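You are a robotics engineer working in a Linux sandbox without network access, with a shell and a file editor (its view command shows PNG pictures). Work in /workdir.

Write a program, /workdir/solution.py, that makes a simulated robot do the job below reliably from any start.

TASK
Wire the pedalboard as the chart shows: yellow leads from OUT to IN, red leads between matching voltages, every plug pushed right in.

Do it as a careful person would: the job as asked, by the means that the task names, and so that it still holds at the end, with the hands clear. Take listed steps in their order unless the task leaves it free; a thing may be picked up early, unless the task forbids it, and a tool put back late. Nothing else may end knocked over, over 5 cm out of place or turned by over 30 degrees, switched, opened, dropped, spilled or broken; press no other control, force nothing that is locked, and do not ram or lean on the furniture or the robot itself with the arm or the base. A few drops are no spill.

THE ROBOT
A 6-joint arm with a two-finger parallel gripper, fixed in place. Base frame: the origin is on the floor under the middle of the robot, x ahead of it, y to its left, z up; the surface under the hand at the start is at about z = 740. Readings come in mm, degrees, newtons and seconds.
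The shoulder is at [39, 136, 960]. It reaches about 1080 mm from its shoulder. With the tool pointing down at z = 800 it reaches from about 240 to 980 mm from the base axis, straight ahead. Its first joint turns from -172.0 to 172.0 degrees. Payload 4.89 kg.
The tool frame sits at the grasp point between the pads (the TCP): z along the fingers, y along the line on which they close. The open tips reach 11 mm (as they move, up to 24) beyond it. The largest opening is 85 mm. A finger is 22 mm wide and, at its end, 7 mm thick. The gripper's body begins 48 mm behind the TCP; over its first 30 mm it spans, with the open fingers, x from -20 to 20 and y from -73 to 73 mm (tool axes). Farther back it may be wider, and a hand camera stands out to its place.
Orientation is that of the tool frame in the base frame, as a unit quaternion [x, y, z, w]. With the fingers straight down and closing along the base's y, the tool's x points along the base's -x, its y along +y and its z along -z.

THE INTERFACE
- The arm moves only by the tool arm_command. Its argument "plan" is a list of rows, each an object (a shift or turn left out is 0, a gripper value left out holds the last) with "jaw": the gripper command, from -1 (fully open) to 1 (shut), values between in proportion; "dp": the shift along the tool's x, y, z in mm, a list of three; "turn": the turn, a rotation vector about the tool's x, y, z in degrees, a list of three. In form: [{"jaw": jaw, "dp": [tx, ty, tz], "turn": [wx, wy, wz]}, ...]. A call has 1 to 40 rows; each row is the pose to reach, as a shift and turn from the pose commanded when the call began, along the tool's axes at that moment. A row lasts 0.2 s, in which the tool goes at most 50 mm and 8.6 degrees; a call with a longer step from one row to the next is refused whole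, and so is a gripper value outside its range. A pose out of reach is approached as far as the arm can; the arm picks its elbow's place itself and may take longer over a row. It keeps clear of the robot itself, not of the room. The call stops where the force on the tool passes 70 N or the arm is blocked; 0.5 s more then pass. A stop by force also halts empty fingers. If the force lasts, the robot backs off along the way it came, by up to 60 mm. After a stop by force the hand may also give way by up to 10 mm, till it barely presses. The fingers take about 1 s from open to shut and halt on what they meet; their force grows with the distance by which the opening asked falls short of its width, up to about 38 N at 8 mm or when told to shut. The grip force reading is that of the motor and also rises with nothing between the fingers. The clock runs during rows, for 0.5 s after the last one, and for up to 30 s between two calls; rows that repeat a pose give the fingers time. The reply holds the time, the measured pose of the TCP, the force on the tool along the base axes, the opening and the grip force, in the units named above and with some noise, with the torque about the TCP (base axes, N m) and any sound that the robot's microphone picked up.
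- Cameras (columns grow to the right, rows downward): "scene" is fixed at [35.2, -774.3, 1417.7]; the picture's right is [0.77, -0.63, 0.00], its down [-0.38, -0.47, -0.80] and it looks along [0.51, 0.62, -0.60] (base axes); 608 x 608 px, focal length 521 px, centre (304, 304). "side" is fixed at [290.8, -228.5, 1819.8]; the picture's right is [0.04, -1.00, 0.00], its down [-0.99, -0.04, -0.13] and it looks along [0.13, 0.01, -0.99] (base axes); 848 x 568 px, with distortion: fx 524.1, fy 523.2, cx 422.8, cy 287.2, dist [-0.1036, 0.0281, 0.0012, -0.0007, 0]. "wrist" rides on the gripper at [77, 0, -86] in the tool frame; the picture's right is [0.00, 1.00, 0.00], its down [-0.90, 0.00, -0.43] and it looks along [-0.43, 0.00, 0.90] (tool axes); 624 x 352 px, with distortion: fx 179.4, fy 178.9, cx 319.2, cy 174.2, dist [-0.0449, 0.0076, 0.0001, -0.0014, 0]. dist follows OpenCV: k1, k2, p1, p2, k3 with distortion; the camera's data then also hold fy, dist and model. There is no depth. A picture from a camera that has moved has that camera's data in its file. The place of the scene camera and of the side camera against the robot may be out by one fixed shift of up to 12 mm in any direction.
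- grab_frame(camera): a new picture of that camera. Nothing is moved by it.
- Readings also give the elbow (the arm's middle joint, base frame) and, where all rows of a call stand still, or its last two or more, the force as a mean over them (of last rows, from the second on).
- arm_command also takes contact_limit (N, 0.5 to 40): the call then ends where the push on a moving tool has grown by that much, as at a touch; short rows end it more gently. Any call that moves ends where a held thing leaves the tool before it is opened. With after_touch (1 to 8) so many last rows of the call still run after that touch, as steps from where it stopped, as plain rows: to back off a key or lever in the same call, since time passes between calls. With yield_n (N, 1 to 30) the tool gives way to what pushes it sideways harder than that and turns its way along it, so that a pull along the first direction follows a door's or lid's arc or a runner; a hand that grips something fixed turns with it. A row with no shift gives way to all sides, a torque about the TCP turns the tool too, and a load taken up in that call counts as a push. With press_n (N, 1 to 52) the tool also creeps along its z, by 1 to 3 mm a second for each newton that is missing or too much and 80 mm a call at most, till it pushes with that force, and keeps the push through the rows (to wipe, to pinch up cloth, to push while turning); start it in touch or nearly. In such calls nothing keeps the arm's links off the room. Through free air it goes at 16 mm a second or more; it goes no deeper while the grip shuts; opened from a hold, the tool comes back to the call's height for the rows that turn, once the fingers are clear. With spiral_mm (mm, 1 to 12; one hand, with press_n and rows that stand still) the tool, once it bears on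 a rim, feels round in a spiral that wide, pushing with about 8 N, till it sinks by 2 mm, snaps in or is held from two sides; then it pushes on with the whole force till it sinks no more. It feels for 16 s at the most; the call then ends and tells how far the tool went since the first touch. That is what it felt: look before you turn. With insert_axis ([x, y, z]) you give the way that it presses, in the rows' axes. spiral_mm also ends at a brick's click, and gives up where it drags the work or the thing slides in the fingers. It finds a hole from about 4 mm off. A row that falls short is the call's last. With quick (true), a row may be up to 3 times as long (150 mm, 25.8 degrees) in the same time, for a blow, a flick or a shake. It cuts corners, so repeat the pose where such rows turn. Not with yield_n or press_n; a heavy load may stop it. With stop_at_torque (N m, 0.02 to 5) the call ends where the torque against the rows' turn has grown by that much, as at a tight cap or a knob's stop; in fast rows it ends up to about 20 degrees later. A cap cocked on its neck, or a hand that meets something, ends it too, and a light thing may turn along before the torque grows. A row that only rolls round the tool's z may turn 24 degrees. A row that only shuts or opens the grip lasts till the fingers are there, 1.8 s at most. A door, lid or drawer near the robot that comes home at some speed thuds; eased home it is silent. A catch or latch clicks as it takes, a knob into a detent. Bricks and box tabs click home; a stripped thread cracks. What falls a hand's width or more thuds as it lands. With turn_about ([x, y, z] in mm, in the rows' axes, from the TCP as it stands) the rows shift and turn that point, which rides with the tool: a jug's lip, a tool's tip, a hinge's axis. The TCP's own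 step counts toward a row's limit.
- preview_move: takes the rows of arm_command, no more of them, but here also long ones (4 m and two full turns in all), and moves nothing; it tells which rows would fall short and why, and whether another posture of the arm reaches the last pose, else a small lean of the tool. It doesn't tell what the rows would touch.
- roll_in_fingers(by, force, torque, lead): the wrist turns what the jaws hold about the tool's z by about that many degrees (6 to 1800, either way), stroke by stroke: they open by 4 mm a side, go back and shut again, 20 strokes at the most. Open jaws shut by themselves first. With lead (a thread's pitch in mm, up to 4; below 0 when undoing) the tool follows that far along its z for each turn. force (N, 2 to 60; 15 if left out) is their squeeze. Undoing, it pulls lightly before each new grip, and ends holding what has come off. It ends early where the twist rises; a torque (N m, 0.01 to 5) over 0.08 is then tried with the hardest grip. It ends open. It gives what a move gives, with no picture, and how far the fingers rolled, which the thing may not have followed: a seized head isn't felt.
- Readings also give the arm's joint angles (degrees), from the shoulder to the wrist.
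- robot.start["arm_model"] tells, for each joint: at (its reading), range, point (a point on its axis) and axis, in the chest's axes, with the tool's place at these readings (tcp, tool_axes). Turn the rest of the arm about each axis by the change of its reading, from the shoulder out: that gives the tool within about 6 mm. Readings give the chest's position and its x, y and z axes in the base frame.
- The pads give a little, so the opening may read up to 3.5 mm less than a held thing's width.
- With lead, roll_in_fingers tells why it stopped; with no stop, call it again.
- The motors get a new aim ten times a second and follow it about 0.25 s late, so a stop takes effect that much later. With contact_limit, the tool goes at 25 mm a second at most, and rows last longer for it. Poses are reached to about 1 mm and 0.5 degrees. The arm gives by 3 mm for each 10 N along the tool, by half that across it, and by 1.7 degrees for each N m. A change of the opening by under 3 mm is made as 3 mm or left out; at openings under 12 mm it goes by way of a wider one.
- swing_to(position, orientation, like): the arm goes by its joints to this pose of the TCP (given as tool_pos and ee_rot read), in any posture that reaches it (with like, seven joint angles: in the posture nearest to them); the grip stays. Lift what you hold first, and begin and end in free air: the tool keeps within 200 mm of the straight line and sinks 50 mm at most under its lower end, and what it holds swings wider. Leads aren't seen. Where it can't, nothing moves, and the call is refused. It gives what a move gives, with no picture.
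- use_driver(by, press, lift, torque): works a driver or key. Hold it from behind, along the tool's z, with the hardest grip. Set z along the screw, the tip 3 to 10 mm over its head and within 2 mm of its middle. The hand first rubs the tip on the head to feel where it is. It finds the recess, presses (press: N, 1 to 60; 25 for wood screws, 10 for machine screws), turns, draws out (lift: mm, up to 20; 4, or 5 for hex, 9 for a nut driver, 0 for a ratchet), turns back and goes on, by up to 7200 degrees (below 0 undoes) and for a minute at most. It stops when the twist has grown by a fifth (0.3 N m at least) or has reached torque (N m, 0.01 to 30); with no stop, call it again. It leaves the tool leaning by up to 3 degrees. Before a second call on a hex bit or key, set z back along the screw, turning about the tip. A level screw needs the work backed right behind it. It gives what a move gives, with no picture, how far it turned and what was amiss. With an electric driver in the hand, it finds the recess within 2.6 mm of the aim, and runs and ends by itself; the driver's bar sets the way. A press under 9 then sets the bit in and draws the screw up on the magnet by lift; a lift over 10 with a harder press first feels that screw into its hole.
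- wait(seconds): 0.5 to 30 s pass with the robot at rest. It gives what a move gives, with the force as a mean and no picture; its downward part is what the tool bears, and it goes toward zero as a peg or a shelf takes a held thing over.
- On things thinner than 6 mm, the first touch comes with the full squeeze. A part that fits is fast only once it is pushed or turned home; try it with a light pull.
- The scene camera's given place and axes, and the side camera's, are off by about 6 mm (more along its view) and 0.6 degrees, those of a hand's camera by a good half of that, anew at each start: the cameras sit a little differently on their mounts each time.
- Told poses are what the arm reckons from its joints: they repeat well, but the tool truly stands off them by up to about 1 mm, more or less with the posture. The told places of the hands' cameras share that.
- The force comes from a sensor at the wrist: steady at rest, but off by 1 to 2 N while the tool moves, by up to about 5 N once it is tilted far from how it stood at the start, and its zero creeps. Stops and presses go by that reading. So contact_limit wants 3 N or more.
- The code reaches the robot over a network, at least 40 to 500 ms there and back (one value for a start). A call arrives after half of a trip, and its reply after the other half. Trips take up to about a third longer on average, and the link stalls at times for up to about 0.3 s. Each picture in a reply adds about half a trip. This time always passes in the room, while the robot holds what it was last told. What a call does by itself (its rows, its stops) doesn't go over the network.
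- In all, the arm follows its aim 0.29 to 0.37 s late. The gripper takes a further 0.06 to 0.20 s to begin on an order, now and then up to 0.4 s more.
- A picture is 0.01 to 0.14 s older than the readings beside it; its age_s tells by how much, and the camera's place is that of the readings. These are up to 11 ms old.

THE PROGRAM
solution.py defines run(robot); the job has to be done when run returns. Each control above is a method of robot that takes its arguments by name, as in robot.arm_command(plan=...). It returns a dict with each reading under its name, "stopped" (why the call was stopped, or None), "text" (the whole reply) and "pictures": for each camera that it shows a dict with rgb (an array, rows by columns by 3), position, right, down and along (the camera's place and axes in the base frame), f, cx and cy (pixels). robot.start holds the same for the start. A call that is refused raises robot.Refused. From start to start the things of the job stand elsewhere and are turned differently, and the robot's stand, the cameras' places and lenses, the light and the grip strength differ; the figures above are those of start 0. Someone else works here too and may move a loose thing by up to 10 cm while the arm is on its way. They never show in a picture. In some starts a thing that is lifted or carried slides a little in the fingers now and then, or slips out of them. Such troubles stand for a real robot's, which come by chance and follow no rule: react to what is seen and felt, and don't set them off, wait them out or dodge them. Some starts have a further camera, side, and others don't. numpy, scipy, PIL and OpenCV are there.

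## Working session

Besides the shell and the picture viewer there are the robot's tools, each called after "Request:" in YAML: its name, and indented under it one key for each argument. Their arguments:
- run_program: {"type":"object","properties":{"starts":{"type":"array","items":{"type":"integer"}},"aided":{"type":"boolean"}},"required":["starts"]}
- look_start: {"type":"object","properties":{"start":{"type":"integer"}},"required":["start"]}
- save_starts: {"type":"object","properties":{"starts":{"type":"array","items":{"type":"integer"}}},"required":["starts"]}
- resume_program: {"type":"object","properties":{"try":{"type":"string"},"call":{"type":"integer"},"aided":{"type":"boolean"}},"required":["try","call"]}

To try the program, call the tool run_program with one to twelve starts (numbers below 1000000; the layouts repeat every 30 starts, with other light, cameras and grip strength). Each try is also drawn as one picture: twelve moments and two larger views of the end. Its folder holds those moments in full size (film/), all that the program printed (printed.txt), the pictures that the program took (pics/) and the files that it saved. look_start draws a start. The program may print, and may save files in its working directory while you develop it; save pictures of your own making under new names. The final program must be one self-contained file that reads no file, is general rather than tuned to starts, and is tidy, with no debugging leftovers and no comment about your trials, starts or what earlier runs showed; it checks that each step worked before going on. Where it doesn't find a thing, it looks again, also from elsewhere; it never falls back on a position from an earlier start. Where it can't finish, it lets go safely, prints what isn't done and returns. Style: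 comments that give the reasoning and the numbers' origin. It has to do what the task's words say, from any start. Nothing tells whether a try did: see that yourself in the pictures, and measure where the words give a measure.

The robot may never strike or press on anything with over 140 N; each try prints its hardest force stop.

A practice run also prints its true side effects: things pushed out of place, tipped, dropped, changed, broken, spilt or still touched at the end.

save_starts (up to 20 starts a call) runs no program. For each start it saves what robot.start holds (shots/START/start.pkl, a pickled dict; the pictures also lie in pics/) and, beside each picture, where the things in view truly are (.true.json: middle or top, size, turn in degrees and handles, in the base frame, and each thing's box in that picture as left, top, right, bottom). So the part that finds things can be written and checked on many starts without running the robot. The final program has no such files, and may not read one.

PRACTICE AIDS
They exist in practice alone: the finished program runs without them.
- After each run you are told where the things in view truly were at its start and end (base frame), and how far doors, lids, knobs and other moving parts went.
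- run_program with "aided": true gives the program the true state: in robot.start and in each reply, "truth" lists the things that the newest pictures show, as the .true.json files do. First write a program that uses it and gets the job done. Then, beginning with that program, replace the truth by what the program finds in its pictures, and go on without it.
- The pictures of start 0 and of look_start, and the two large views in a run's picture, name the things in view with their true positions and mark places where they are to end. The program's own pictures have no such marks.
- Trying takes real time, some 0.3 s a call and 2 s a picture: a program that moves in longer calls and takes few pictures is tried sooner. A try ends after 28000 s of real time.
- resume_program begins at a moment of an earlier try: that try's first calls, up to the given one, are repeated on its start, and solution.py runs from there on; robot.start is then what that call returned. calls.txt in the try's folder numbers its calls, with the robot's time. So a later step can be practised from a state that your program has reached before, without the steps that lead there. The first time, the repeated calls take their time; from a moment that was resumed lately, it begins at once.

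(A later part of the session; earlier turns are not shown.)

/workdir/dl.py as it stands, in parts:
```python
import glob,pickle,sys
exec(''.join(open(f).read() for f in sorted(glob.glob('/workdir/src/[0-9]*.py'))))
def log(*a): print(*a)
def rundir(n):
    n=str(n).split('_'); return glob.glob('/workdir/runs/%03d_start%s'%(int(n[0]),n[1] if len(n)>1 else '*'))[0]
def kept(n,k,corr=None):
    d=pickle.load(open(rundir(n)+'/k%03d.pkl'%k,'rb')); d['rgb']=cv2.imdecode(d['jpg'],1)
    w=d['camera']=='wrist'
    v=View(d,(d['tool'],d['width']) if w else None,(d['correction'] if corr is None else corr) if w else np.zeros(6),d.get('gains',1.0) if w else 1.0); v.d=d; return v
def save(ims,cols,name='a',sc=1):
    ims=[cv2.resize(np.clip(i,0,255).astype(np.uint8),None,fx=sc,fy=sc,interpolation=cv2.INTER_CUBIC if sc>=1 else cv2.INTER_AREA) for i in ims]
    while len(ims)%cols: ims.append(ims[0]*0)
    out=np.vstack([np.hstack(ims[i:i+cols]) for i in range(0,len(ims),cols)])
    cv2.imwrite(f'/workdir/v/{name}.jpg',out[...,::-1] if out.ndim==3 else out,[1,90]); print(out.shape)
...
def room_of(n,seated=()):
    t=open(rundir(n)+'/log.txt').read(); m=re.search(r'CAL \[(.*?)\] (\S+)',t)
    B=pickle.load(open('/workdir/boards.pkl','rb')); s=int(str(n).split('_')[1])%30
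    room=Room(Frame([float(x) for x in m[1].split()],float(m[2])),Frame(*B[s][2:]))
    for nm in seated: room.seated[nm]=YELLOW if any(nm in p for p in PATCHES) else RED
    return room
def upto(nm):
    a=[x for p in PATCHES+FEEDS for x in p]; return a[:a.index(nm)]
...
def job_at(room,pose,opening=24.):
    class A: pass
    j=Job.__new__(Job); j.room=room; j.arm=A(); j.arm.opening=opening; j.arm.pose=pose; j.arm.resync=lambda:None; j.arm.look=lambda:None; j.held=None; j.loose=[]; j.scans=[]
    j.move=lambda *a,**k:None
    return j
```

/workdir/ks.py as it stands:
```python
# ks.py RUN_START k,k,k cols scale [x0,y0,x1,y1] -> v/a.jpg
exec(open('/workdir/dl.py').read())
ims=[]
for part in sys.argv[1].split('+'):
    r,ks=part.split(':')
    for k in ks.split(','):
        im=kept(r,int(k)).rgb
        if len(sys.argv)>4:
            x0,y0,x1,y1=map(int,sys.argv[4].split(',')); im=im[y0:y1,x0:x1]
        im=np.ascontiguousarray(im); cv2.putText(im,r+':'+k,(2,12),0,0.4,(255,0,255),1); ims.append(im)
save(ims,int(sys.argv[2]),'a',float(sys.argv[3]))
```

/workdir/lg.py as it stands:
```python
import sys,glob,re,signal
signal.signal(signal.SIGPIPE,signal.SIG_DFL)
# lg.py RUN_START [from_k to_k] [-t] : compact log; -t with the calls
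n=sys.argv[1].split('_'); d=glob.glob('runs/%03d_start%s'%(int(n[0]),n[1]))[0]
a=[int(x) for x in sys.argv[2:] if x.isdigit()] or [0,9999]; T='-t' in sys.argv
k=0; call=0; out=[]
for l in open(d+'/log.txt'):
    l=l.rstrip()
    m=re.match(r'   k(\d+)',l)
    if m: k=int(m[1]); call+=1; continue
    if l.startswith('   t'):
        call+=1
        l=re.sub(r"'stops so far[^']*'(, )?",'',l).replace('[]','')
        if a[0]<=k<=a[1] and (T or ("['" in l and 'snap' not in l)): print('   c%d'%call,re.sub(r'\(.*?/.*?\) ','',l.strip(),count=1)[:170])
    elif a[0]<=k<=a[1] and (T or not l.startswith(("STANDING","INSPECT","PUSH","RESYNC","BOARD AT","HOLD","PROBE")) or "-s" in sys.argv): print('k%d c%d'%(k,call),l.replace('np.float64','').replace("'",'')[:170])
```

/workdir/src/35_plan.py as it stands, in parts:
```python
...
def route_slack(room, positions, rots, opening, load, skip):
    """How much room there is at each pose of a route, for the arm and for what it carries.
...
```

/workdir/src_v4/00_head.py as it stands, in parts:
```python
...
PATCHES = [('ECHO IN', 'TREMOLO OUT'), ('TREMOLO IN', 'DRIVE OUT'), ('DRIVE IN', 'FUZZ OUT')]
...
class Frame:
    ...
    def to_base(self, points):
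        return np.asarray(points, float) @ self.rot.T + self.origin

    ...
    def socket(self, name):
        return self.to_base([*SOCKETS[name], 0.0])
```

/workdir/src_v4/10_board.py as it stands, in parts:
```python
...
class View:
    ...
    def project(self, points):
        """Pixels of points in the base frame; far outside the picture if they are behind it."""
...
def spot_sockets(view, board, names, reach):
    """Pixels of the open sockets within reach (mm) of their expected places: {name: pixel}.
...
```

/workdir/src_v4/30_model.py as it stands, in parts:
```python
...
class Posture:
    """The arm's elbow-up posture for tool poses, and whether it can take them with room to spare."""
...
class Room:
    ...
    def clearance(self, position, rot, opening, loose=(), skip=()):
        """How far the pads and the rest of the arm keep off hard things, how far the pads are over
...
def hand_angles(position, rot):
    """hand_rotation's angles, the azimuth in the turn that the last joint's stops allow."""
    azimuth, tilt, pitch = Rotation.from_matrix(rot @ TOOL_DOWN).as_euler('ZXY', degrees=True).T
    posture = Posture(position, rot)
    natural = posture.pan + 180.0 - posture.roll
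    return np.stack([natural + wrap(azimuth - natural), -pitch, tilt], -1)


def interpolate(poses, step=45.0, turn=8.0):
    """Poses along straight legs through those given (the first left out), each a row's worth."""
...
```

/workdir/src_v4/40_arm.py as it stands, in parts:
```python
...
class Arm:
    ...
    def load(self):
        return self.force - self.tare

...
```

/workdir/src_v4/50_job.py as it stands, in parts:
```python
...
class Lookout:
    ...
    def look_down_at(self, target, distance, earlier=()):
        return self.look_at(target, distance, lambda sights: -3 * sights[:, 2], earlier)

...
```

```bash
cd /workdir && python3 lg.py 21_36 30 75 -s | grep -v "PARTNER\|RESYNC\|BOARD AT" | cut -c1-150 | awk '/SETBACK/{n++} n<5' | tail -62 | head -50
```

```text
k32 c115 HOLD 0.125 true: out 2.8 up -1.0 tilt 7
k33 c117 HOLD -0.125 true: out 2.4 up -0.8 tilt 7
k34 c119 HOLD -0.125 true: out 2.7 up -0.7 tilt 7
k36 c124 HOLD 0.375 true: out 2.4 up -0.7 tilt 7
k36 c124 STANDING TREMOLO IN -21.625 -0.5 0.93 err [ 1.7 -0.7  0.5] at [-25.   1.  26.] tilt 1
k36 c126 PROBE 0.4 0.3 [ 0.1  0.9 15.7]
   c128 t244 5r {'press_n': 10, 'spiral_mm': 7} p [636.0, -225.0, 857.3] F [0.9, -0.4, 6.7] w 14.5 e0.0/0.00 ['the tool went since the first touch: [-
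k36 c128 SPIRAL [-4.8 -3.2 -9.3]
k36 c129 PUSH 1.3 [ 6.3 -0.9 13.6] False
k36 c130 PUSH 3.6 [ 6.8 -0.5 14.6] False
k36 c131 PUSH 6.1 [ 8.7 -0.1 16.3] False
k37 c133 HOLD -3.625 true: out 7.6 up 4.7 tilt 48
k38 c137 STANDING DRIVE OUT -21.375 2.7 0.74 err [-5.9 18.1 -2.7] at [ 29. -18.  29.] tilt 35
k38 c139 PRESS 6.3
k38 c140 PUSH 3.7 [1.4 0.1 1.9] False
k38 c141 PUSH 4.9 [ 4.2 -0.   6.6] False
k38 c142 PUSH 7.1 [ 9.   0.2 11.2] False
k38 c143 PUSH 10.3 [11.  -0.2 11.8] False
k38 c144 PUSH 13.9 [13.8  0.1 13.1] False
k38 c145 PUSH 23.8 [2.8 0.2 3.7] False
k38 c146 PUSH 27.8 [1.5 0.3 2.6] False
k38 c147 PUSH 31.2 [1.  0.1 3. ] False
k39 c151 STANDING DRIVE OUT -10.875 -9.0 0.54
k39 c152 SETBACK (TREMOLO IN, DRIVE OUT) the plug is not home in DRIVE OUT
k43 c162 STANDING TREMOLO IN -21.875 -0.2 0.9 err [-0.2 -1.1  1.8] at [-23.   1.  25.] tilt 1
k43 c162 GRASP 21.6 [170. -36.   0.] 36.0 True err [-0.2 -1.1  1.8] at [-23.   1.  25.] tilt 1
k43 c166 PUSH 5.1 [ 1.  -0.1  5.7] False
k43 c167 PUSH 7.9 [-0.5  0.3  8.6] False
k43 c168 PUSH 10.1 [-1.1  1.6 14.8] False
k43 c169 PUSH 10.3 [-3.2  1.2 17.4] False
k44 c171 HOLD 0.375 true: out -1.4 up -1.5 tilt 1
k45 c174 STANDING TREMOLO IN -11.125 -0.3 0.96 err [-0.2 -1.1  1. ] at [-23.   1.  15.] tilt 1
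k45 c176 PRESS 7.6
k45 c177 PUSH 0.0 [-1.   0.8  8.4] False
k45 c178 PUSH 0.1 [-2.1  1.2 16.4] False
k45 c179 PUSH 4.2 [-2.4  0.1 16.2] False
k45 c180 PUSH 7.8 [-1.3 -0.5 15.7] False
k45 c181 PUSH 10.2 [-2.   0.7 19.8] True
k46 c185 STANDING TREMOLO IN -0.875 -0.6 0.93 err [0.6 0.1 0.8] at [-23.  -0.   5.] tilt 0
k47 c188 STANDING none
k49 c192 BOARD yellow 23 0 [(5 -44 -5.3 az180 el23 q0.56)]
k49 c192 SETBACK (TREMOLO IN, DRIVE OUT) no room to take the plug
k54 c201 BOARD yellow 5 -44 [(44 -6 12.8 az218 el-16 q1.02)]
k55 c203 FIT 3 (44 -6 12.4 az216 el-15 q1.02)
k55 c203 GRASP 20.6 [206.  33.  -0.] 42.0 True err [-0.3 -0.2 -0.3] at [ 50. -13.  10.] tilt 77
k55 c214 SETBACK (TREMOLO IN, DRIVE OUT) a move ended early (stopped in row 2: the force on the tool changed by as much as was asked; the commanded po
k60 c224 BOARD yellow 44 -5 [(34 -12 2.5 az202 el-9 q0.68), (16 25 -6.0 az31 el4 q0.52)]
k61 c226 LOST (34 -12 2.5 az202 el-9 q0.68) (35 -17 -7.9 az205 el-10 q0.15)
k61 c226 SETBACK (TREMOLO IN, DRIVE OUT) the plug is not where it was
k66 c235 BOARD yellow 16 25 [(47 -60 5.1 az209 el69 q0.54)]
```

```bash
cd /workdir && sed -n '124,129p' runs/021_start36/calls.txt | cut -c1-250; grep -rh "torque" runs/00[5-9]*/printed.txt runs/01*/printed.txt 2>/dev/null | head -12 | cut -c1-200; grep -h "PROBE" runs/021*/log.txt | awk '{d=$2-$3; if (d<=0.6) print}' ; grep -c "PROBE" runs/021*/log.txt | tr '\n' ' '; python3 lg.py 21_36 18 32 -s | grep "GRASP\|HOLD\|FIT\|PUT"
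```

```text
124 223.0 s grab_frame
125 224.6 s arm_command
126 225.9 s arm_command
127 226.9 s arm_command
128 244.3 s arm_command
129 245.8 s arm_command
torque: [0.11, -0.24, 0.04]
torque: [0.22, -0.27, 0.09]
PROBE 0.4 0.3 [ 0.1  0.9 15.7]
PROBE -0.2 -0.3 [-0.4  1.5 15.6]
runs/021_start31/log.txt:11 runs/021_start33/log.txt:10 runs/021_start34/log.txt:11 runs/021_start35/log.txt:8 runs/021_start36/log.txt:12 runs/021_start37/log.txt:11 runs/021_start38/log.txt:11 runs/021_start39/log.txt:11 runs/021_start40/log.txt:11 runs/021_start42/log.txt:10 runs/021_start44/log.txt:6 runs/021_start45/log.txt:10 k19 c59 GRASP 21.6 [170. -36.   0.] 36.0 True err [-0.5  0.7 -0.5] at [-128.   -1.   26.] tilt 1
k20 c68 HOLD -0.125 true: out 0.4 up 0.2 tilt 1
k24 c87 FIT 2 (322 92 -58.7 az110 el1 q1.04)
k25 c89 FIT 3 (322 92 -58.7 az110 el2 q1.04)
k25 c89 GRASP 8.8 [279.  35.  -0.] 125.0 False err [ 0.2 -0.3  0.4] at [312.  89. -59.] tilt 90
k25 c95 PUT (380 45 -56.5 az30 el0 q1.00)
k28 c104 FIT 2 (381 43 -58.8 az25 el1 q0.97)
k29 c106 FIT 3 (381 43 -58.9 az25 el1 q0.97)
k29 c106 GRASP 11.6 [15. 54.  0.] 36.0 True err [ 0.7 -0.8  0.4] at [376.  53. -59.] tilt 90
k30 c111 HOLD 0.375 true: out 2.4 up -1.4 tilt 7
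k31 c113 HOLD -0.125 true: out 2.6 up -1.0 tilt 7
k32 c115 HOLD 0.125 true: out 2.8 up -1.0 tilt 7
```

```bash
cd /workdir && for f in runs/021*/log.txt; do echo -n "${f:9:7}: "; grep -B8 "^PROBE" $f | grep "^HOLD" | awk '{printf "%s/%s ", $2, $NF}'; echo; done; grep -l "PROBE -0.2 -0.3" runs/021*/log.txt; python3 lg.py 21_45 -s | grep -B3 -A28 "PROBE -0.2 -0.3" | cut -c1-160
```

```text
start31: 0.125/0 -0.125/3 0.125/0 0.625/0.625 0.875/0.875 0.125/0.125 0.625/0.625 0.875/1 0.125/3 0.125/1 0.625/1 
start33: -0.125/0 0.125/1 0.125/1 0.375/0.375 -0.875/-0.875 0.625/0.625 -1.125/-1.125 1.375/1 -0.625/1 0.875/1 
start34: -0.625/1 -0.625/0 -0.125/1 -0.125/-0.125 -0.625/-0.625 -0.625/-0.625 0.125/0.125 0.125/1 -0.125/1 0.125/1 -0.125/1 
start35: 0.125/1 -0.125/0 -0.125/-0.125 0.375/0.375 0.125/1 0.375/1 -0.375/1 0.625/1 
start36: -0.375/1 0.375/7 0.125/4 0.125/0.125 0.375/0.375 -0.125/2 -1.125/1 0.125/0.125 0.375/0.375 0.125/1 1.125/1 -3.375/4 
start37: 0.375/1 -0.125/2 0.625/0.625 0.125/0.125 0.875/0.875 0.125/0.125 0.875/0 -0.125/1 0.625/1 0.625/1 0.125/1 
start38: 0.125/0 -0.125/1 0.125/1 -0.375/-0.375 0.125/0.125 -0.125/0 0.875/1 -0.375/1 0.625/1 -0.375/-0.375 0.875/0.875 
start39: -0.375/1 -0.125/1 0.125/1 0.375/0.375 0.125/0.125 0.875/0.875 0.125/0.125 0.625/1 -0.625/1 0.625/1 1.625/1 
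start40: 0.125/1 -0.125/1 0.125/1 -0.125/-0.125 0.875/0.875 -0.625/-0.625 0.625/0.625 -0.875/1 1.125/1 -0.625/1 0.375/1 
start42: -0.125/0 -0.125/1 -0.375/1 0.125/0.125 -0.625/-0.625 0.375/0.375 -0.375/-0.375 0.625/1 -0.875/1 0.625/1 
start44: -0.125/0 0.375/1 0.125/1 0.375/0.375 0.375/0.375 -0.125/1 
start45: -0.125/1 -0.125/1 0.125/0.125 -1.375/-1.375 0.625/0.625 -0.875/-0.875 0.625/1 -0.375/1 0.125/1 0.125/1 
runs/021_start36/log.txt
```

```bash
cd /workdir && python3 lg.py 21_45 -s | grep -B22 -A14 "not home in TREMOLO DC" | cut -c1-170
```

```text
k76 c264 LAY (-238 197 -59.5 az60 el0 q1.00)
k77 c267 HOLD 0.625
k77 c269 PROBE -2.1 -3.5 [-1.1  1.2  7.2]
k77 c270 PUSH 1.9 [-1.2  0.  13.5] False
k77 c271 PUSH 2.6 [-1.6  0.5 17.2] False
k78 c273 HOLD -0.625
k79 c276 STANDING 15V -4.125 -0.5 0.89
k79 c278 PRESS 7.6
k79 c279 PUSH 0.0 [-1.6  1.2  8.2] False
k79 c280 PUSH 0.0 [-2.2  1.5 16.1] False
k79 c281 PUSH 3.5 [ 0.7  0.8 16.3] True
k80 c285 STANDING 15V 0.125 -0.6 1.02
k81 c288 SCAN red -238 197 [(-259 174 -59.5 az69 el0 q1.02)]
k82 c290 FIT 2 (-260 174 -60.6 az70 el1 q1.04)
k83 c292 FIT 3 (-259 175 -60.8 az69 el-1 q1.04)
k83 c292 GRASP 8.3 [71. 42.  0.] 48.0 True
k84 c303 HOLD -0.875
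k84 c305 PROBE -1.1 -2.6 [-0.5  0.6  9.5]
k84 c306 PUSH 1.6 [-3.1  0.6 14.4] False
k84 c307 PUSH 2.4 [-0.5 -1.1 17.8] False
k85 c309 HOLD -0.125
k86 c312 STANDING TREMOLO DC -9.375 -1.7 0.3
k86 c313 SETBACK (15V, TREMOLO DC) the plug is not home in TREMOLO DC
k89 c321 BOARD AT [-0.3 -0.   0. ] 0.19 14 [1.6 6.7 0. ]
k90 c323 STANDING TREMOLO DC -5.875 -0.2 0.64
k90 c323 GRASP 20.4 [182. -36.   0.] 36.0 True
k90 c325 SETBACK (15V, TREMOLO DC) something is in the way
k91 c327 RESYNC [-0.1  0.1  0. ]
k93 c331 BOARD AT [0.2 0.  0. ] -0.06 14 [ 2.5 -4.   0. ]
k94 c333 STANDING TREMOLO DC -5.125 -0.2 0.79
k94 c333 GRASP 20.4 [182. -36.   0.] 36.0 True
k94 c335 SETBACK (15V, TREMOLO DC) something is in the way
k95 c337 RESYNC [0. 0. 0.]
k97 c341 BOARD AT [ 0.3 -0.1  0. ] -0.08 14 [ 2.4 -1.2  0. ]
k98 c343 STANDING TREMOLO DC -5.625 -0.4 0.7
k98 c343 GRASP 20.4 [182. -36.   0.] 36.0 True
k98 c345 SETBACK (15V, TREMOLO DC) something is in the way
```

```bash
cd /workdir && python3 ks.py 21_45:84,85,86,90,94,79 3 1.6 160,40,470,260; python3 lg.py 21_45 86 90 -t | grep "c31[2-6]\|c32[2-6]" | cut -c1-200
```

```text
(704, 1488, 3)
k86 c312 STANDING TREMOLO DC -9.375 -1.7 0.3
   c313 t560 2r  p [665.3, -152.4, 901.1] F [-0.3, 0.3, 0.1] w 20.8 e3.4/0.12
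k86 c313 SETBACK (15V, TREMOLO DC) the plug is not home in TREMOLO DC
   c315 t561 2r  p [665.6, -152.4, 901.1] F [-0.6, 0.2, -0.0] w 25.7 e3.4/0.12
   c316 t562 1r  p [664.8, -152.8, 921.6] F [-0.8, 0.8, -0.5] w 25.7 e2.7/0.12
   c322 t574 12r  p [663.7, -160.0, 874.0] F [-0.2, 0.3, 1.2] w 25.7 e0.8/0.12
k90 c323 STANDING TREMOLO DC -5.875 -0.2 0.64
k90 c323 GRASP 20.4 [182. -36.   0.] 36.0 True
   c324 t576 2r  p [684.9, -159.6, 851.2] F [-1.2, 0.6, 1.2] w 25.7 e0.5/0.06
   c325 t577 5r {'contact_limit': 8.0} p [692.6, -160.8, 845.0] F [-2.1, 0.2, 1.4] w 22.4 e0.0/0.00 ["stopped in row 5: the force on the tool changed by as much as was asked; the
k90 c325 SETBACK (15V, TREMOLO DC) something is in the way
```

View /workdir/v/a.jpg

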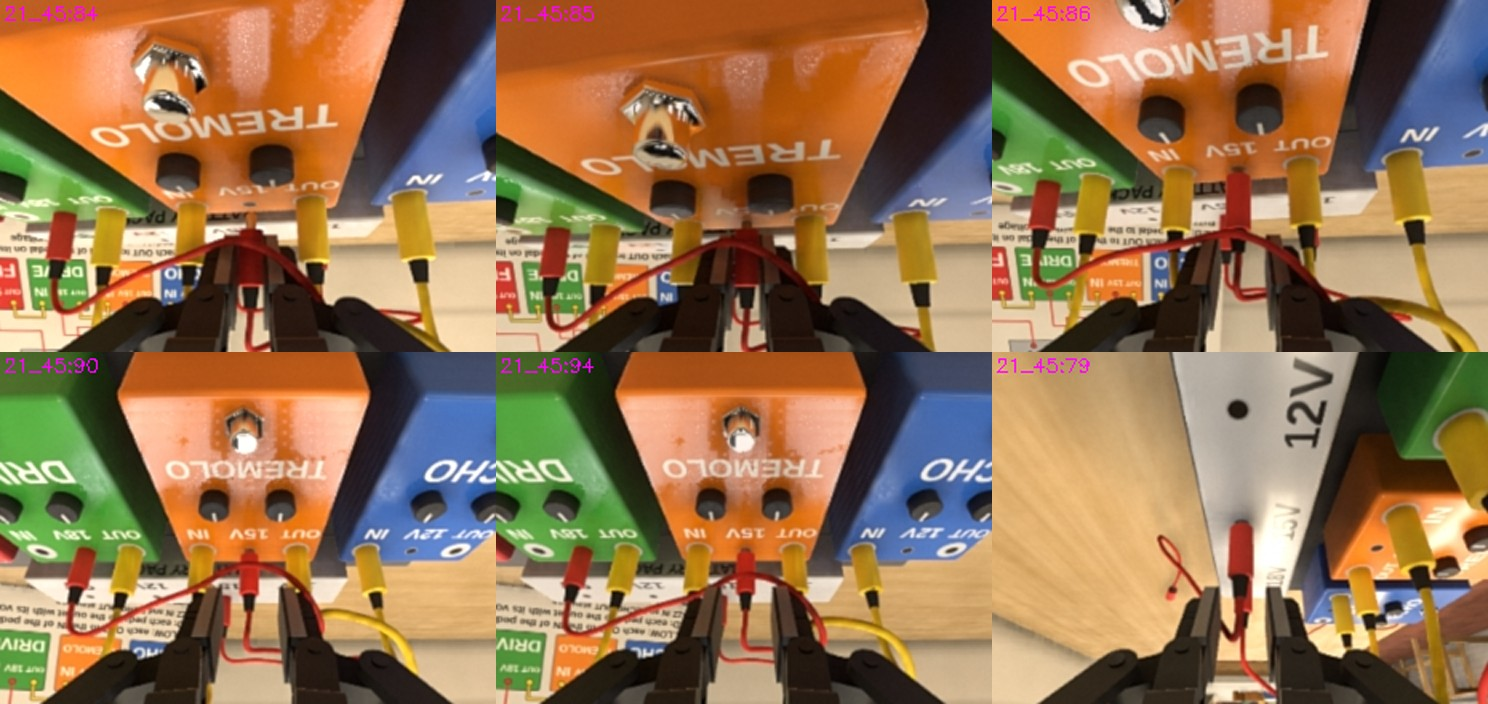

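```bash
cd /workdir && for f in runs/021*/log.txt; do echo -n "${f:9:7}: "; grep "^INSPECT" $f | tail -14 | awk '{printf "%s(%s) ", $(NF-1), $NF}'; echo; done; python3 lg.py 21_42 -s | grep "STANDING 18V\|STANDING DRIVE DC\|INSPECT 18V\|INSPECT DRIVE DC\|SETBACK (18V" | cut -c1-140; python3 lg.py 21_35 -t | grep -n "force on the tool passed\|force stop\|70 N" | head -3 | cut -c1-220
```

```text
start31: 1.625(1) 1.875(0) 1.375(0) 1.875(0) 1.875(2) 2.125(0) None(2) 1.125(0) 1.625(1) 1.125(0) 0.875(0) -0.625(0) 2.375(1) 1.125(0) 
start33: None(2) 1.375(1) 1.375(1) 1.375(0) 0.875(0) 1.375(2) 1.375(0) None(2) 1.125(0) 1.125(0) 0.875(0) 1.375(0) None(2) -0.875(0) 
start34: 1.375(1) 1.375(0) 1.375(0) 2.625(0) 0.625(1) 1.375(0) 0.625(1) 0.375(0) 0.875(0) 0.875(0) 1.125(0) 1.625(1) 0.375(0) 0.625(0) 
start35: 0.625(0) 0.625(0) 2.625(0) -0.125(0) 1.125(1) 0.875(0) 0.875(0) 0.875(1) None(2) 0.375(0) 0.625(0) 0.375(0) 2.125(0) -0.125(0) 
start36: None(2) 2.625(0) 0.375(0) 0.375(2) -0.125(0) None(2) -0.375(0) 1.625(0) -0.375(0) 0.125(0) 1.875(2) 3.875(0) 0.875(1) 0.375(0) 
start37: None(2) 0.875(0) 0.375(1) 0.125(0) 1.125(2) 0.125(0) 0.625(0) 0.375(0) 0.875(0) 0.625(1) 0.625(0) -0.125(0) 0.125(0) 0.875(0) 
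start38: 0.875(1) 0.875(2) 0.875(1) 1.125(0) 0.875(1) 0.625(0) 0.375(1) 0.375(0) -0.375(0) 0.375(0) 0.625(0) 0.625(1) 0.625(0) 0.625(0) 
start39: 1.875(1) 1.875(0) None(2) 1.125(0) 1.375(0) 1.625(0) 1.375(2) 2.375(0) 2.375(2) 1.625(0) 1.125(0) 1.875(0) 2.625(1) 2.625(1) 
start40: None(2) 0.125(0) 0.125(0) 0.375(0) 0.375(1) 0.375(0) 0.625(2) 0.125(0) 0.875(0) -0.125(0) -0.125(0) -0.125(0) 0.125(1) 0.375(0) 
start42: None(2) -0.375(1) -0.375(0) 0.125(0) 0.625(1) 0.625(0) 0.875(0) None(2) 0.375(0) 1.125(0) -1.125(0) -0.875(0) 1.625(0) None(2) 
start44: 0.875(1) 1.125(0) None(2) 0.375(0) 2.125(0) 0.875(1) 1.125(0) 0.875(0) 0.625(0) 0.875(1) 1.125(0) None(2) 0.125(0) 1.875(0) 
start45: 0.875(0) 0.125(2) 0.375(0) 1.375(2) 2.125(0) 2.625(0) 0.375(0) None(2) -0.125(0) 1.625(2) 0.875(0) 1.375(0) 0.625(2) None(2) 
k58 c242 STANDING 18V -3.875 -0.5 0.93
k59 c251 STANDING 18V -1.125 -0.3 1.04
k64 c277 STANDING DRIVE DC -0.125 -0.1 1.05
k112 c451 STANDING DRIVE DC -1.125 -0.2 0.93
k114 c455 INSPECT 18V None 2
k114 c455 INSPECT DRIVE DC 1.125 0
k135 c494 STANDING DRIVE DC -0.375 0.1 0.94
k137 c498 INSPECT 18V None 2
k137 c498 INSPECT DRIVE DC 0.375 0
672:   c564 t1121 30r  p [659.5, 138.5, 860.6] F [-0.7, -0.2, -0.4] w 24.1 e0.0/0.00 ['stopped in row 28: the force on the tool passed its limit at 95 N (the readings are from after 
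```

```bash
cd /workdir && cat > t17.py <<'E'
exec(open('dl.py').read())
room=room_of('21_42',upto('FUZZ DC')); ims=[]
for k in (113,114,136,137):
    v=kept('21_42',k); im=np.ascontiguousarray(v.rgb); c=v.project(room.board.socket('18V')); print(k,spot_sockets(v,room.board,['18V'],2),c.round())
    x,y=c.astype(int); im=np.pad(im,((90,90),(90,90),(0,0)))[y:y+180,x:x+180].copy(); cv2.circle(im,(90,90),2,(0,255,255),1); ims.append(im)
save(ims,4,'a',2)
E
python3 t17.py; python3 lg.py 21_35 -t | sed -n '660,676p' | cut -c1-200
```

```text
113 {} [321. 136.]
114 {} [322. 120.]
136 {} [323. 135.]
137 {} [322. 122.]
(360, 1440, 3)
   c550 t1092 19r  p [632.0, 147.6, 962.6] F [0.2, 0.1, 0.0] w 24.1 e1.5/0.21
   c552 t1096 14r  p [580.8, -226.8, 963.8] F [-0.2, -0.7, -0.3] w 24.1 e0.6/0.21
k159 c553 BOARD AT [0.1 0.1 0. ] -0.24 10 [3.9 5.2 0. ]
   c554 t1102 21r  p [625.3, 465.8, 882.4] F [0.1, -0.6, 0.9] w 24.1 e2.4/0.27
k160 c555 SCAN red -515 -62 [(-527 -57 -59.5 az193 el0 q1.01), (-504 -68 -59.5 az196 el0 q1.01)]
   c556 t1105 5r  p [621.9, 290.0, 884.4] F [-0.2, -1.4, 0.2] w 24.1 e1.0/0.27
k161 c557 SCAN red -340 -40 [(-503 -68 -59.5 az197 el0 q0.97), (-526 -57 -59.5 az193 el0 q0.95)]
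   c558 t1108 5r  p [790.8, 266.3, 883.7] F [-0.3, -1.2, 0.3] w 24.1 e0.8/0.38
k162 c559 SCAN red -340 130 [(-504 -70 -59.5 az194 el0 q0.98), (-526 -58 -59.5 az193 el0 q0.96)]
   c560 t1111 6r  p [716.2, 459.2, 883.6] F [-0.4, -1.3, 0.0] w 24.1 e0.7/0.29
k163 c561 SCAN red -520 30 [(-526 -58 -59.5 az193 el0 q1.01), (-504 -69 -59.5 az197 el0 q1.00)]
   c562 t1114 10r  p [585.2, 97.1, 861.6] F [1.1, 0.5, -0.6] w 24.1 e1.5/0.24
   c564 t1121 30r  p [659.5, 138.5, 860.6] F [-0.7, -0.2, -0.4] w 24.1 e0.0/0.00 ['stopped in row 28: the force on the tool passed its limit at 95 N (the readings are from after 
   c565 t1123 3r  p [659.5, 138.5, 860.7] F [-0.2, -0.3, -0.7] w 24.1 e0.1/0.11
k164 c565 RESYNC [0.  0.  0.1]
   c566 t1127 17r  p [708.3, -135.5, 903.0] F [-1.5, -0.1, 0.8] w 24.1 e0.7/0.31
   c568 t1130 5r  p [656.6, -136.3, 923.1] F [0.3, -0.3, -0.1] w 24.1 e0.7/0.24
```

View /workdir/v/a.jpg

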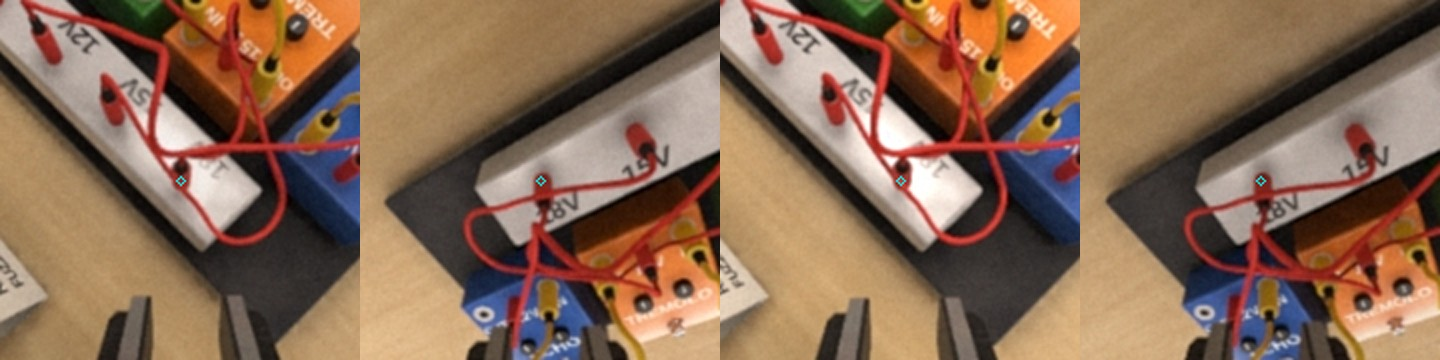

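```bash
cd /workdir && cat > t18.py <<'E'
import glob
exec(open('dl.py').read().replace("/workdir/src/","/workdir/src_v4/"))
room=room_of('21_35',[n for n in upto('9V') if n not in PATCHES[2]]); v=kept('21_35',164); j=job_at(room,v.d['tool'])
def move(*poses,**k):
    P,R=interpolate([j.arm.pose,*poses],k.get('step',45),8.)
    sl=route_slack(room,P,R,24.,None,()); c=room.clearance(P,R,24.)
    for i in range(len(P)):
        po=Posture(P[i],R[i]); print(i+1,P[i].round(),hand_angles(P[i],R[i]).round(),'roll %.0f span %.0f'%(po.roll,po.span),round(sl[i]),[round(x[i]) for x in c])
j.move=move
j.look_down_at(room.board.to_base([-130,0,10]),190.,[v])
E
python3 t18.py | tail -14; python3 ks.py 21_35:160,164 2 1
```

```text
29 [748. 189. 861.] [180. -35.   0.] roll 5 span 485 17 [55, 44, 95, 11]
30 [748. 189. 861.] [180. -35.   0.] roll 5 span 485 17 [55, 44, 95, 11]
31 [748. 189. 861.] [184. -28.   0.] roll 1 span 503 23 [53, 48, 95, 17]
32 [748. 189. 861.] [188. -22.   0.] roll -3 span 525 32 [50, 53, 95, 26]
33 [749. 189. 861.] [191. -15.   0.] roll -7 span 552 39 [48, 57, 95, 33]
34 [749. 189. 861.] [195.  -8.   0.] roll -11 span 581 32 [45, 61, 95, 26]
35 [749. 189. 861.] [199.  -2.   0.] roll -14 span 611 31 [44, 65, 96, 25]
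36 [749. 189. 861.] [202.   5.   0.] roll -17 span 641 35 [42, 68, 95, 29]
37 [749. 189. 861.] [206.  12.   0.] roll -20 span 671 43 [41, 70, 95, 37]
38 [749. 189. 861.] [210.  18.   0.] roll -22 span 700 43 [41, 70, 95, 47]
39 [749. 189. 861.] [214.  25.   0.] roll -23 span 727 43 [41, 71, 95, 49]
40 [749. 189. 861.] [218.  32.   0.] roll -24 span 751 44 [42, 71, 95, 47]
41 [750. 190. 861.] [221.  38.   0.] roll -25 span 774 43 [41, 69, 96, 44]
42 [750. 190. 861.] [225.  45.   0.] roll -25 span 793 42 [40, 68, 97, 42]
(352, 1248, 3)
```

View /workdir/v/a.jpg

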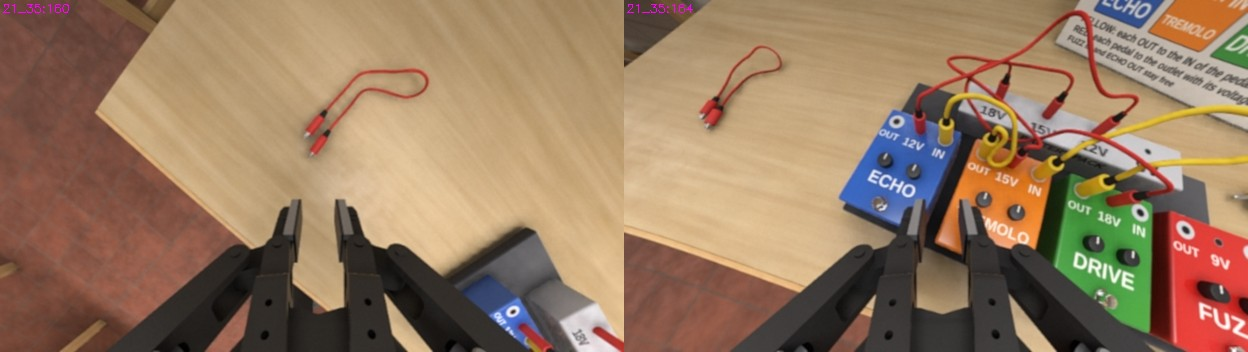

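```bash
cd /workdir && cat > t19.py <<'E'
import glob,pickle,numpy as np,sys
for d in sorted(glob.glob('runs/%s_start*'%sys.argv[1])):
    first={}; out=[]; names=set()
    for f in sorted(glob.glob(d+'/k*.pkl')):
        T=pickle.load(open(f,'rb'))['truth'] or []
        for t in T:
            names.add(t['name'])
            if not t['name'].startswith(('yellow','red')) and 'centre' in t:
                c=np.array(t['centre'],float); key=t['name']
                if sum(x['name']==key for x in T)>1: continue
                if key in first and np.linalg.norm(c-first[key])>3 and key.startswith(('pedalb','wiring','chart')): out.append((f[-7:-4],key,(c-first[key]).round().tolist()))
                first[key]=c
    print(d[5:],out[:4])
print(names)
E
python3 t19.py 021; grep -h -B3 "left the tool" runs/018*/log.txt | cut -c1-170
```

```text
021_start31 []
021_start33 []
021_start34 []
021_start35 []
021_start36 []
021_start37 []
021_start38 []
021_start39 []
021_start40 []
021_start42 []
021_start44 []
021_start45 []
{'red power plug', 'yellow patch lead', 'red power lead', 'yellow patch plug'}
   t1282 (4.9/0.1) 4r  p [861.6, -23.0, 766.0] F [-0.9, -0.4, 3.9] w 23.2 
   t1284 (7.8/0.0) 2r  p [861.6, -23.0, 765.9] F [-0.5, -0.5, 4.2] w 11.5 
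LAY (-390 62 -59.5 az75 el0 q1.00)
   t1290 (29.0/1.1) 26r  p [735.9, 188.8, 1044.6] F [-0.7, -0.7, -1.2] w 0.0 ['heard: thud', 'stopped in row 20: the held thing left the tool; the commanded pose is now t
--
   t1316 (2.7/0.1) 4r  p [789.4, -12.7, 766.7] F [0.1, -1.2, 1.0] w 22.9 
   t1318 (3.5/0.0) 2r  p [789.4, -12.7, 766.8] F [0.0, -1.1, 1.1] w 12.1 
LAY (-390 62 -59.5 az75 el0 q1.00)
   t1323 (24.7/1.0) 25r  p [731.5, 155.2, 1048.3] F [-0.6, -0.3, 1.1] w 0.0 ['heard: thud', 'stopped in row 18: the held thing left the tool; the commanded pose is now th
--
   t1668 (3.3/0.1) 4r  p [777.2, 216.3, 767.3] F [1.5, 1.7, 1.2] w 22.8 ['stops so far: 2, the hardest at 70 N']
   t1670 (3.5/0.0) 2r  p [777.2, 216.3, 767.3] F [1.6, 1.6, 1.0] w 12.0 ['stops so far: 2, the hardest at 70 N']
LAY (390 -62 -59.5 az255 el0 q1.00)
   t1677 (22.0/1.0) 40r  p [685.7, -178.4, 1132.0] F [-0.1, 1.6, 2.0] w 0.0 ['heard: thud', 'stops so far: 2, the hardest at 70 N', 'stopped in row 28: the held thing lef
```

```bash
cd /workdir && cat > t20.py <<'E'
exec(open('dl.py').read())
ims=[]
for s in (31,34,36,37,38,39,40,42):
    d=rundir('21_%d'%s); k=int(sorted(glob.glob(d+'/k*.pkl'))[-1][-7:-4]); v=kept('21_%d'%s,k); room=room_of('21_%d'%s)
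    if s==31: print([t for t in v.d['truth'] if t['name']=='red power lead'][0])
    x,y=v.project(room.board.to_base([0,30,40])).astype(int); im=np.pad(v.rgb,((200,200),(200,200),(0,0)))[y+200-90:y+200+90,x+200-170:x+200+170]; ims.append(im)
save(ims,2,'a',1.8)
E
python3 t20.py
```

```text
{'name': 'red power lead', 'centre': [658.0, -121.0, 856.0], 'corners': [[687.0, -78.0, 857.0], [610.0, -95.0, 854.0], [655.0, -203.0, 844.0], [718.0, -122.0, 848.0]], 'top_z': 863.0}
(1296, 1224, 3)
```

View /workdir/v/a.jpg

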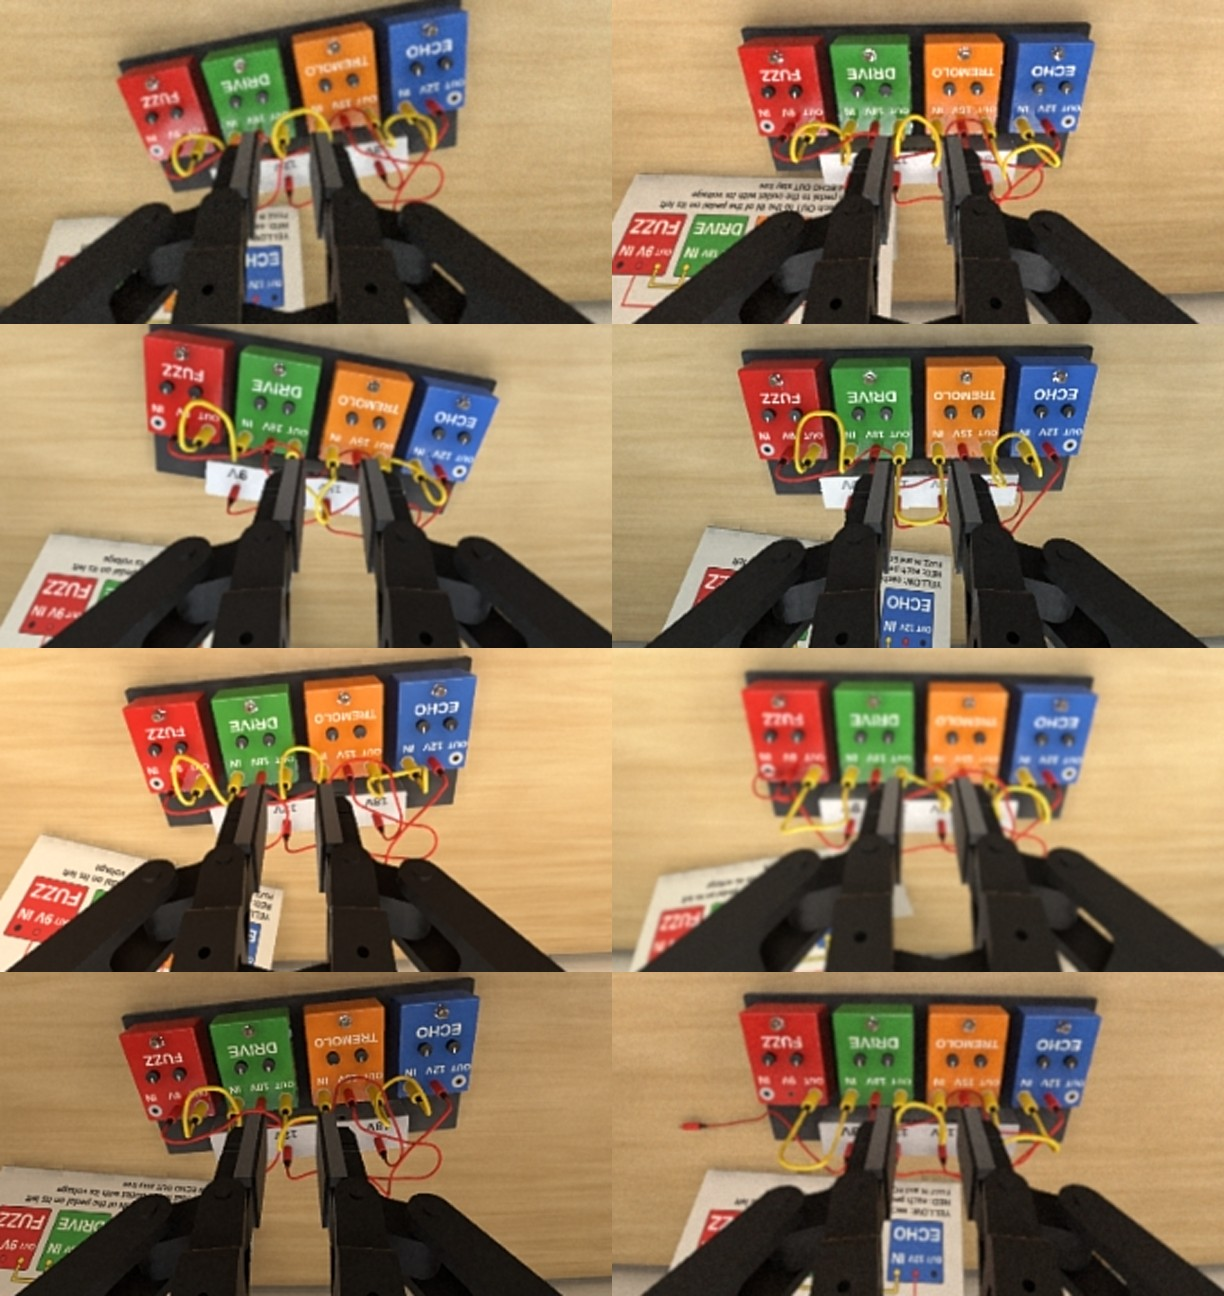

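```bash
cd /workdir && wc -l src/*.py && cat build.sh && cat src/00_head.py
```

```text
   108 src/00_head.py
   201 src/10_board.py
   308 src/20_plugs.py
   238 src/30_model.py
   249 src/35_plan.py
   102 src/40_arm.py
   703 src/50_job.py
    35 src/dev.py
  1944 total
#!/bin/bash
# build.sh [driver]  : dev build ; build.sh final : without DEV lines
cd /workdir
if [ "$1" = final ]; then cat src/[0-9]*.py | grep -v '# DEV$' > solution.py
else cat src/[0-9]*.py src/dev.py $1 > solution.py; fi
python3 -m py_compile solution.py
"""Wire the pedalboard: three yellow patch leads and four red power leads.

Lengths are in mm and angles in degrees. Board coordinates have their origin in the middle of the
pedals' row of sockets, u to the right along that row, v to the back and the third axis up.
"""
import itertools
from collections import namedtuple
from contextlib import suppress
from dataclasses import dataclass

import cv2
import numpy as np
from scipy.optimize import least_squares
from scipy.spatial.transform import Rotation

UP = np.array([0.0, 0.0, 1.0])

# ---------------------------------------------------------------------------------------------
# The things. Sizes are measured in calibrated pictures of the hand camera.
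# ---------------------------------------------------------------------------------------------
TABLE_Z = 740.0
BOARD_HEIGHT = 65.5             # table to the tops of the pedals and of the battery pack
PLATE_HEIGHT = 14.0             # the black plate under them
PEDALS = {'ECHO': -158.4, 'TREMOLO': -52.8, 'DRIVE': 52.8, 'FUZZ': 158.4}     # u of each middle
OUTLETS = {'18V': -90.0, '15V': -30.0, '12V': 30.0, '9V': 90.0}
OUTLET_V = 77.0
SOCKETS = {f'{pedal} {name}': (u + du, 0.0) for pedal, u in PEDALS.items()
           for name, du in (('OUT', -30.0), ('DC', 0.0), ('IN', 30.0))}
SOCKETS.update({name: (u, OUTLET_V) for name, u in OUTLETS.items()})

# What the chart shows, in the order of work. The patch leads come first, as the limp power leads
# could cover their jacks. The outlets are filled from the left, as the hand leans over those to
# the right. Of each power lead, the socket from which its free end lies handiest comes first.
PATCHES = [('ECHO IN', 'TREMOLO OUT'), ('TREMOLO IN', 'DRIVE OUT'), ('DRIVE IN', 'FUZZ OUT')]
FEEDS = [('18V', 'DRIVE DC'), ('15V', 'TREMOLO DC'), ('ECHO DC', '12V'), ('9V', 'FUZZ DC')]

CHART_HALF_WIDTH, CHART_LENGTH, CHART_LEAN = 210.0, 297.0, 30.0      # an A3 card, leaning back

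RGB = {'blue': (40, 85, 180), 'orange': (225, 120, 35), 'green': (60, 145, 55),
       'red': (190, 35, 35), 'grey': (175, 178, 182), 'black': (45, 45, 48),
       'wood': (190, 165, 120), 'white': (200, 198, 192)}
PEDAL_COLOURS = ('blue', 'orange', 'green', 'red')


@dataclass(frozen=True)
class Kind:
    """A kind of lead. Each plug is a metal pin, a coloured barrel and a black boot, in a line."""
    colour: str
    radius: float
    barrel: float
    pin: float
    boot: float
    cord: float
    hang: float     # how far below the TCP the other plug ends when one is held up


YELLOW = Kind('yellow', 7.0, 30.0, 30.0, 10.0, 185.0, 110.0)
RED = Kind('red', 6.0, 26.0, 10.0, 10.0, 290.0, 275.0)


def unit(v):
    v = np.asarray(v, float)
    return v / np.maximum(np.linalg.norm(v, axis=-1, keepdims=True), 1e-9)


def heading(azimuth):
    """The level direction at this angle from the base's x."""
    a = np.radians(azimuth)
    return np.stack([np.cos(a), np.sin(a), np.zeros_like(a)], -1)


def azimuth_of(v):
    return np.degrees(np.arctan2(v[..., 1], v[..., 0]))


def wrap(angle):
    return (angle + 180.0) % 360.0 - 180.0


def axes(z, x):
    """The right-handed frame with this z, and its x as near as can be to the one given."""
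    z = unit(z)
    x = unit(x - np.sum(x * z, -1, keepdims=True) * z)
    return np.stack([x, np.cross(z, x), z], -1)


def grid(*ranges):
    return np.array(list(itertools.product(*ranges)), float)


class Frame:
    """An upright frame (the board's or the chart's); facing is the azimuth of its v."""

    def __init__(self, origin, facing):
        self.origin, self.facing = np.array(origin, float), float(facing)
        self.u, self.v = heading(facing - 90.0), heading(facing)
        self.rot = np.stack([self.u, self.v, UP], 1)

    def to_base(self, points):
        return np.asarray(points, float) @ self.rot.T + self.origin

    def to_local(self, points):
        return (np.asarray(points, float) - self.origin) @ self.rot

    def socket(self, name):
        return self.to_base([*SOCKETS[name], 0.0])
```

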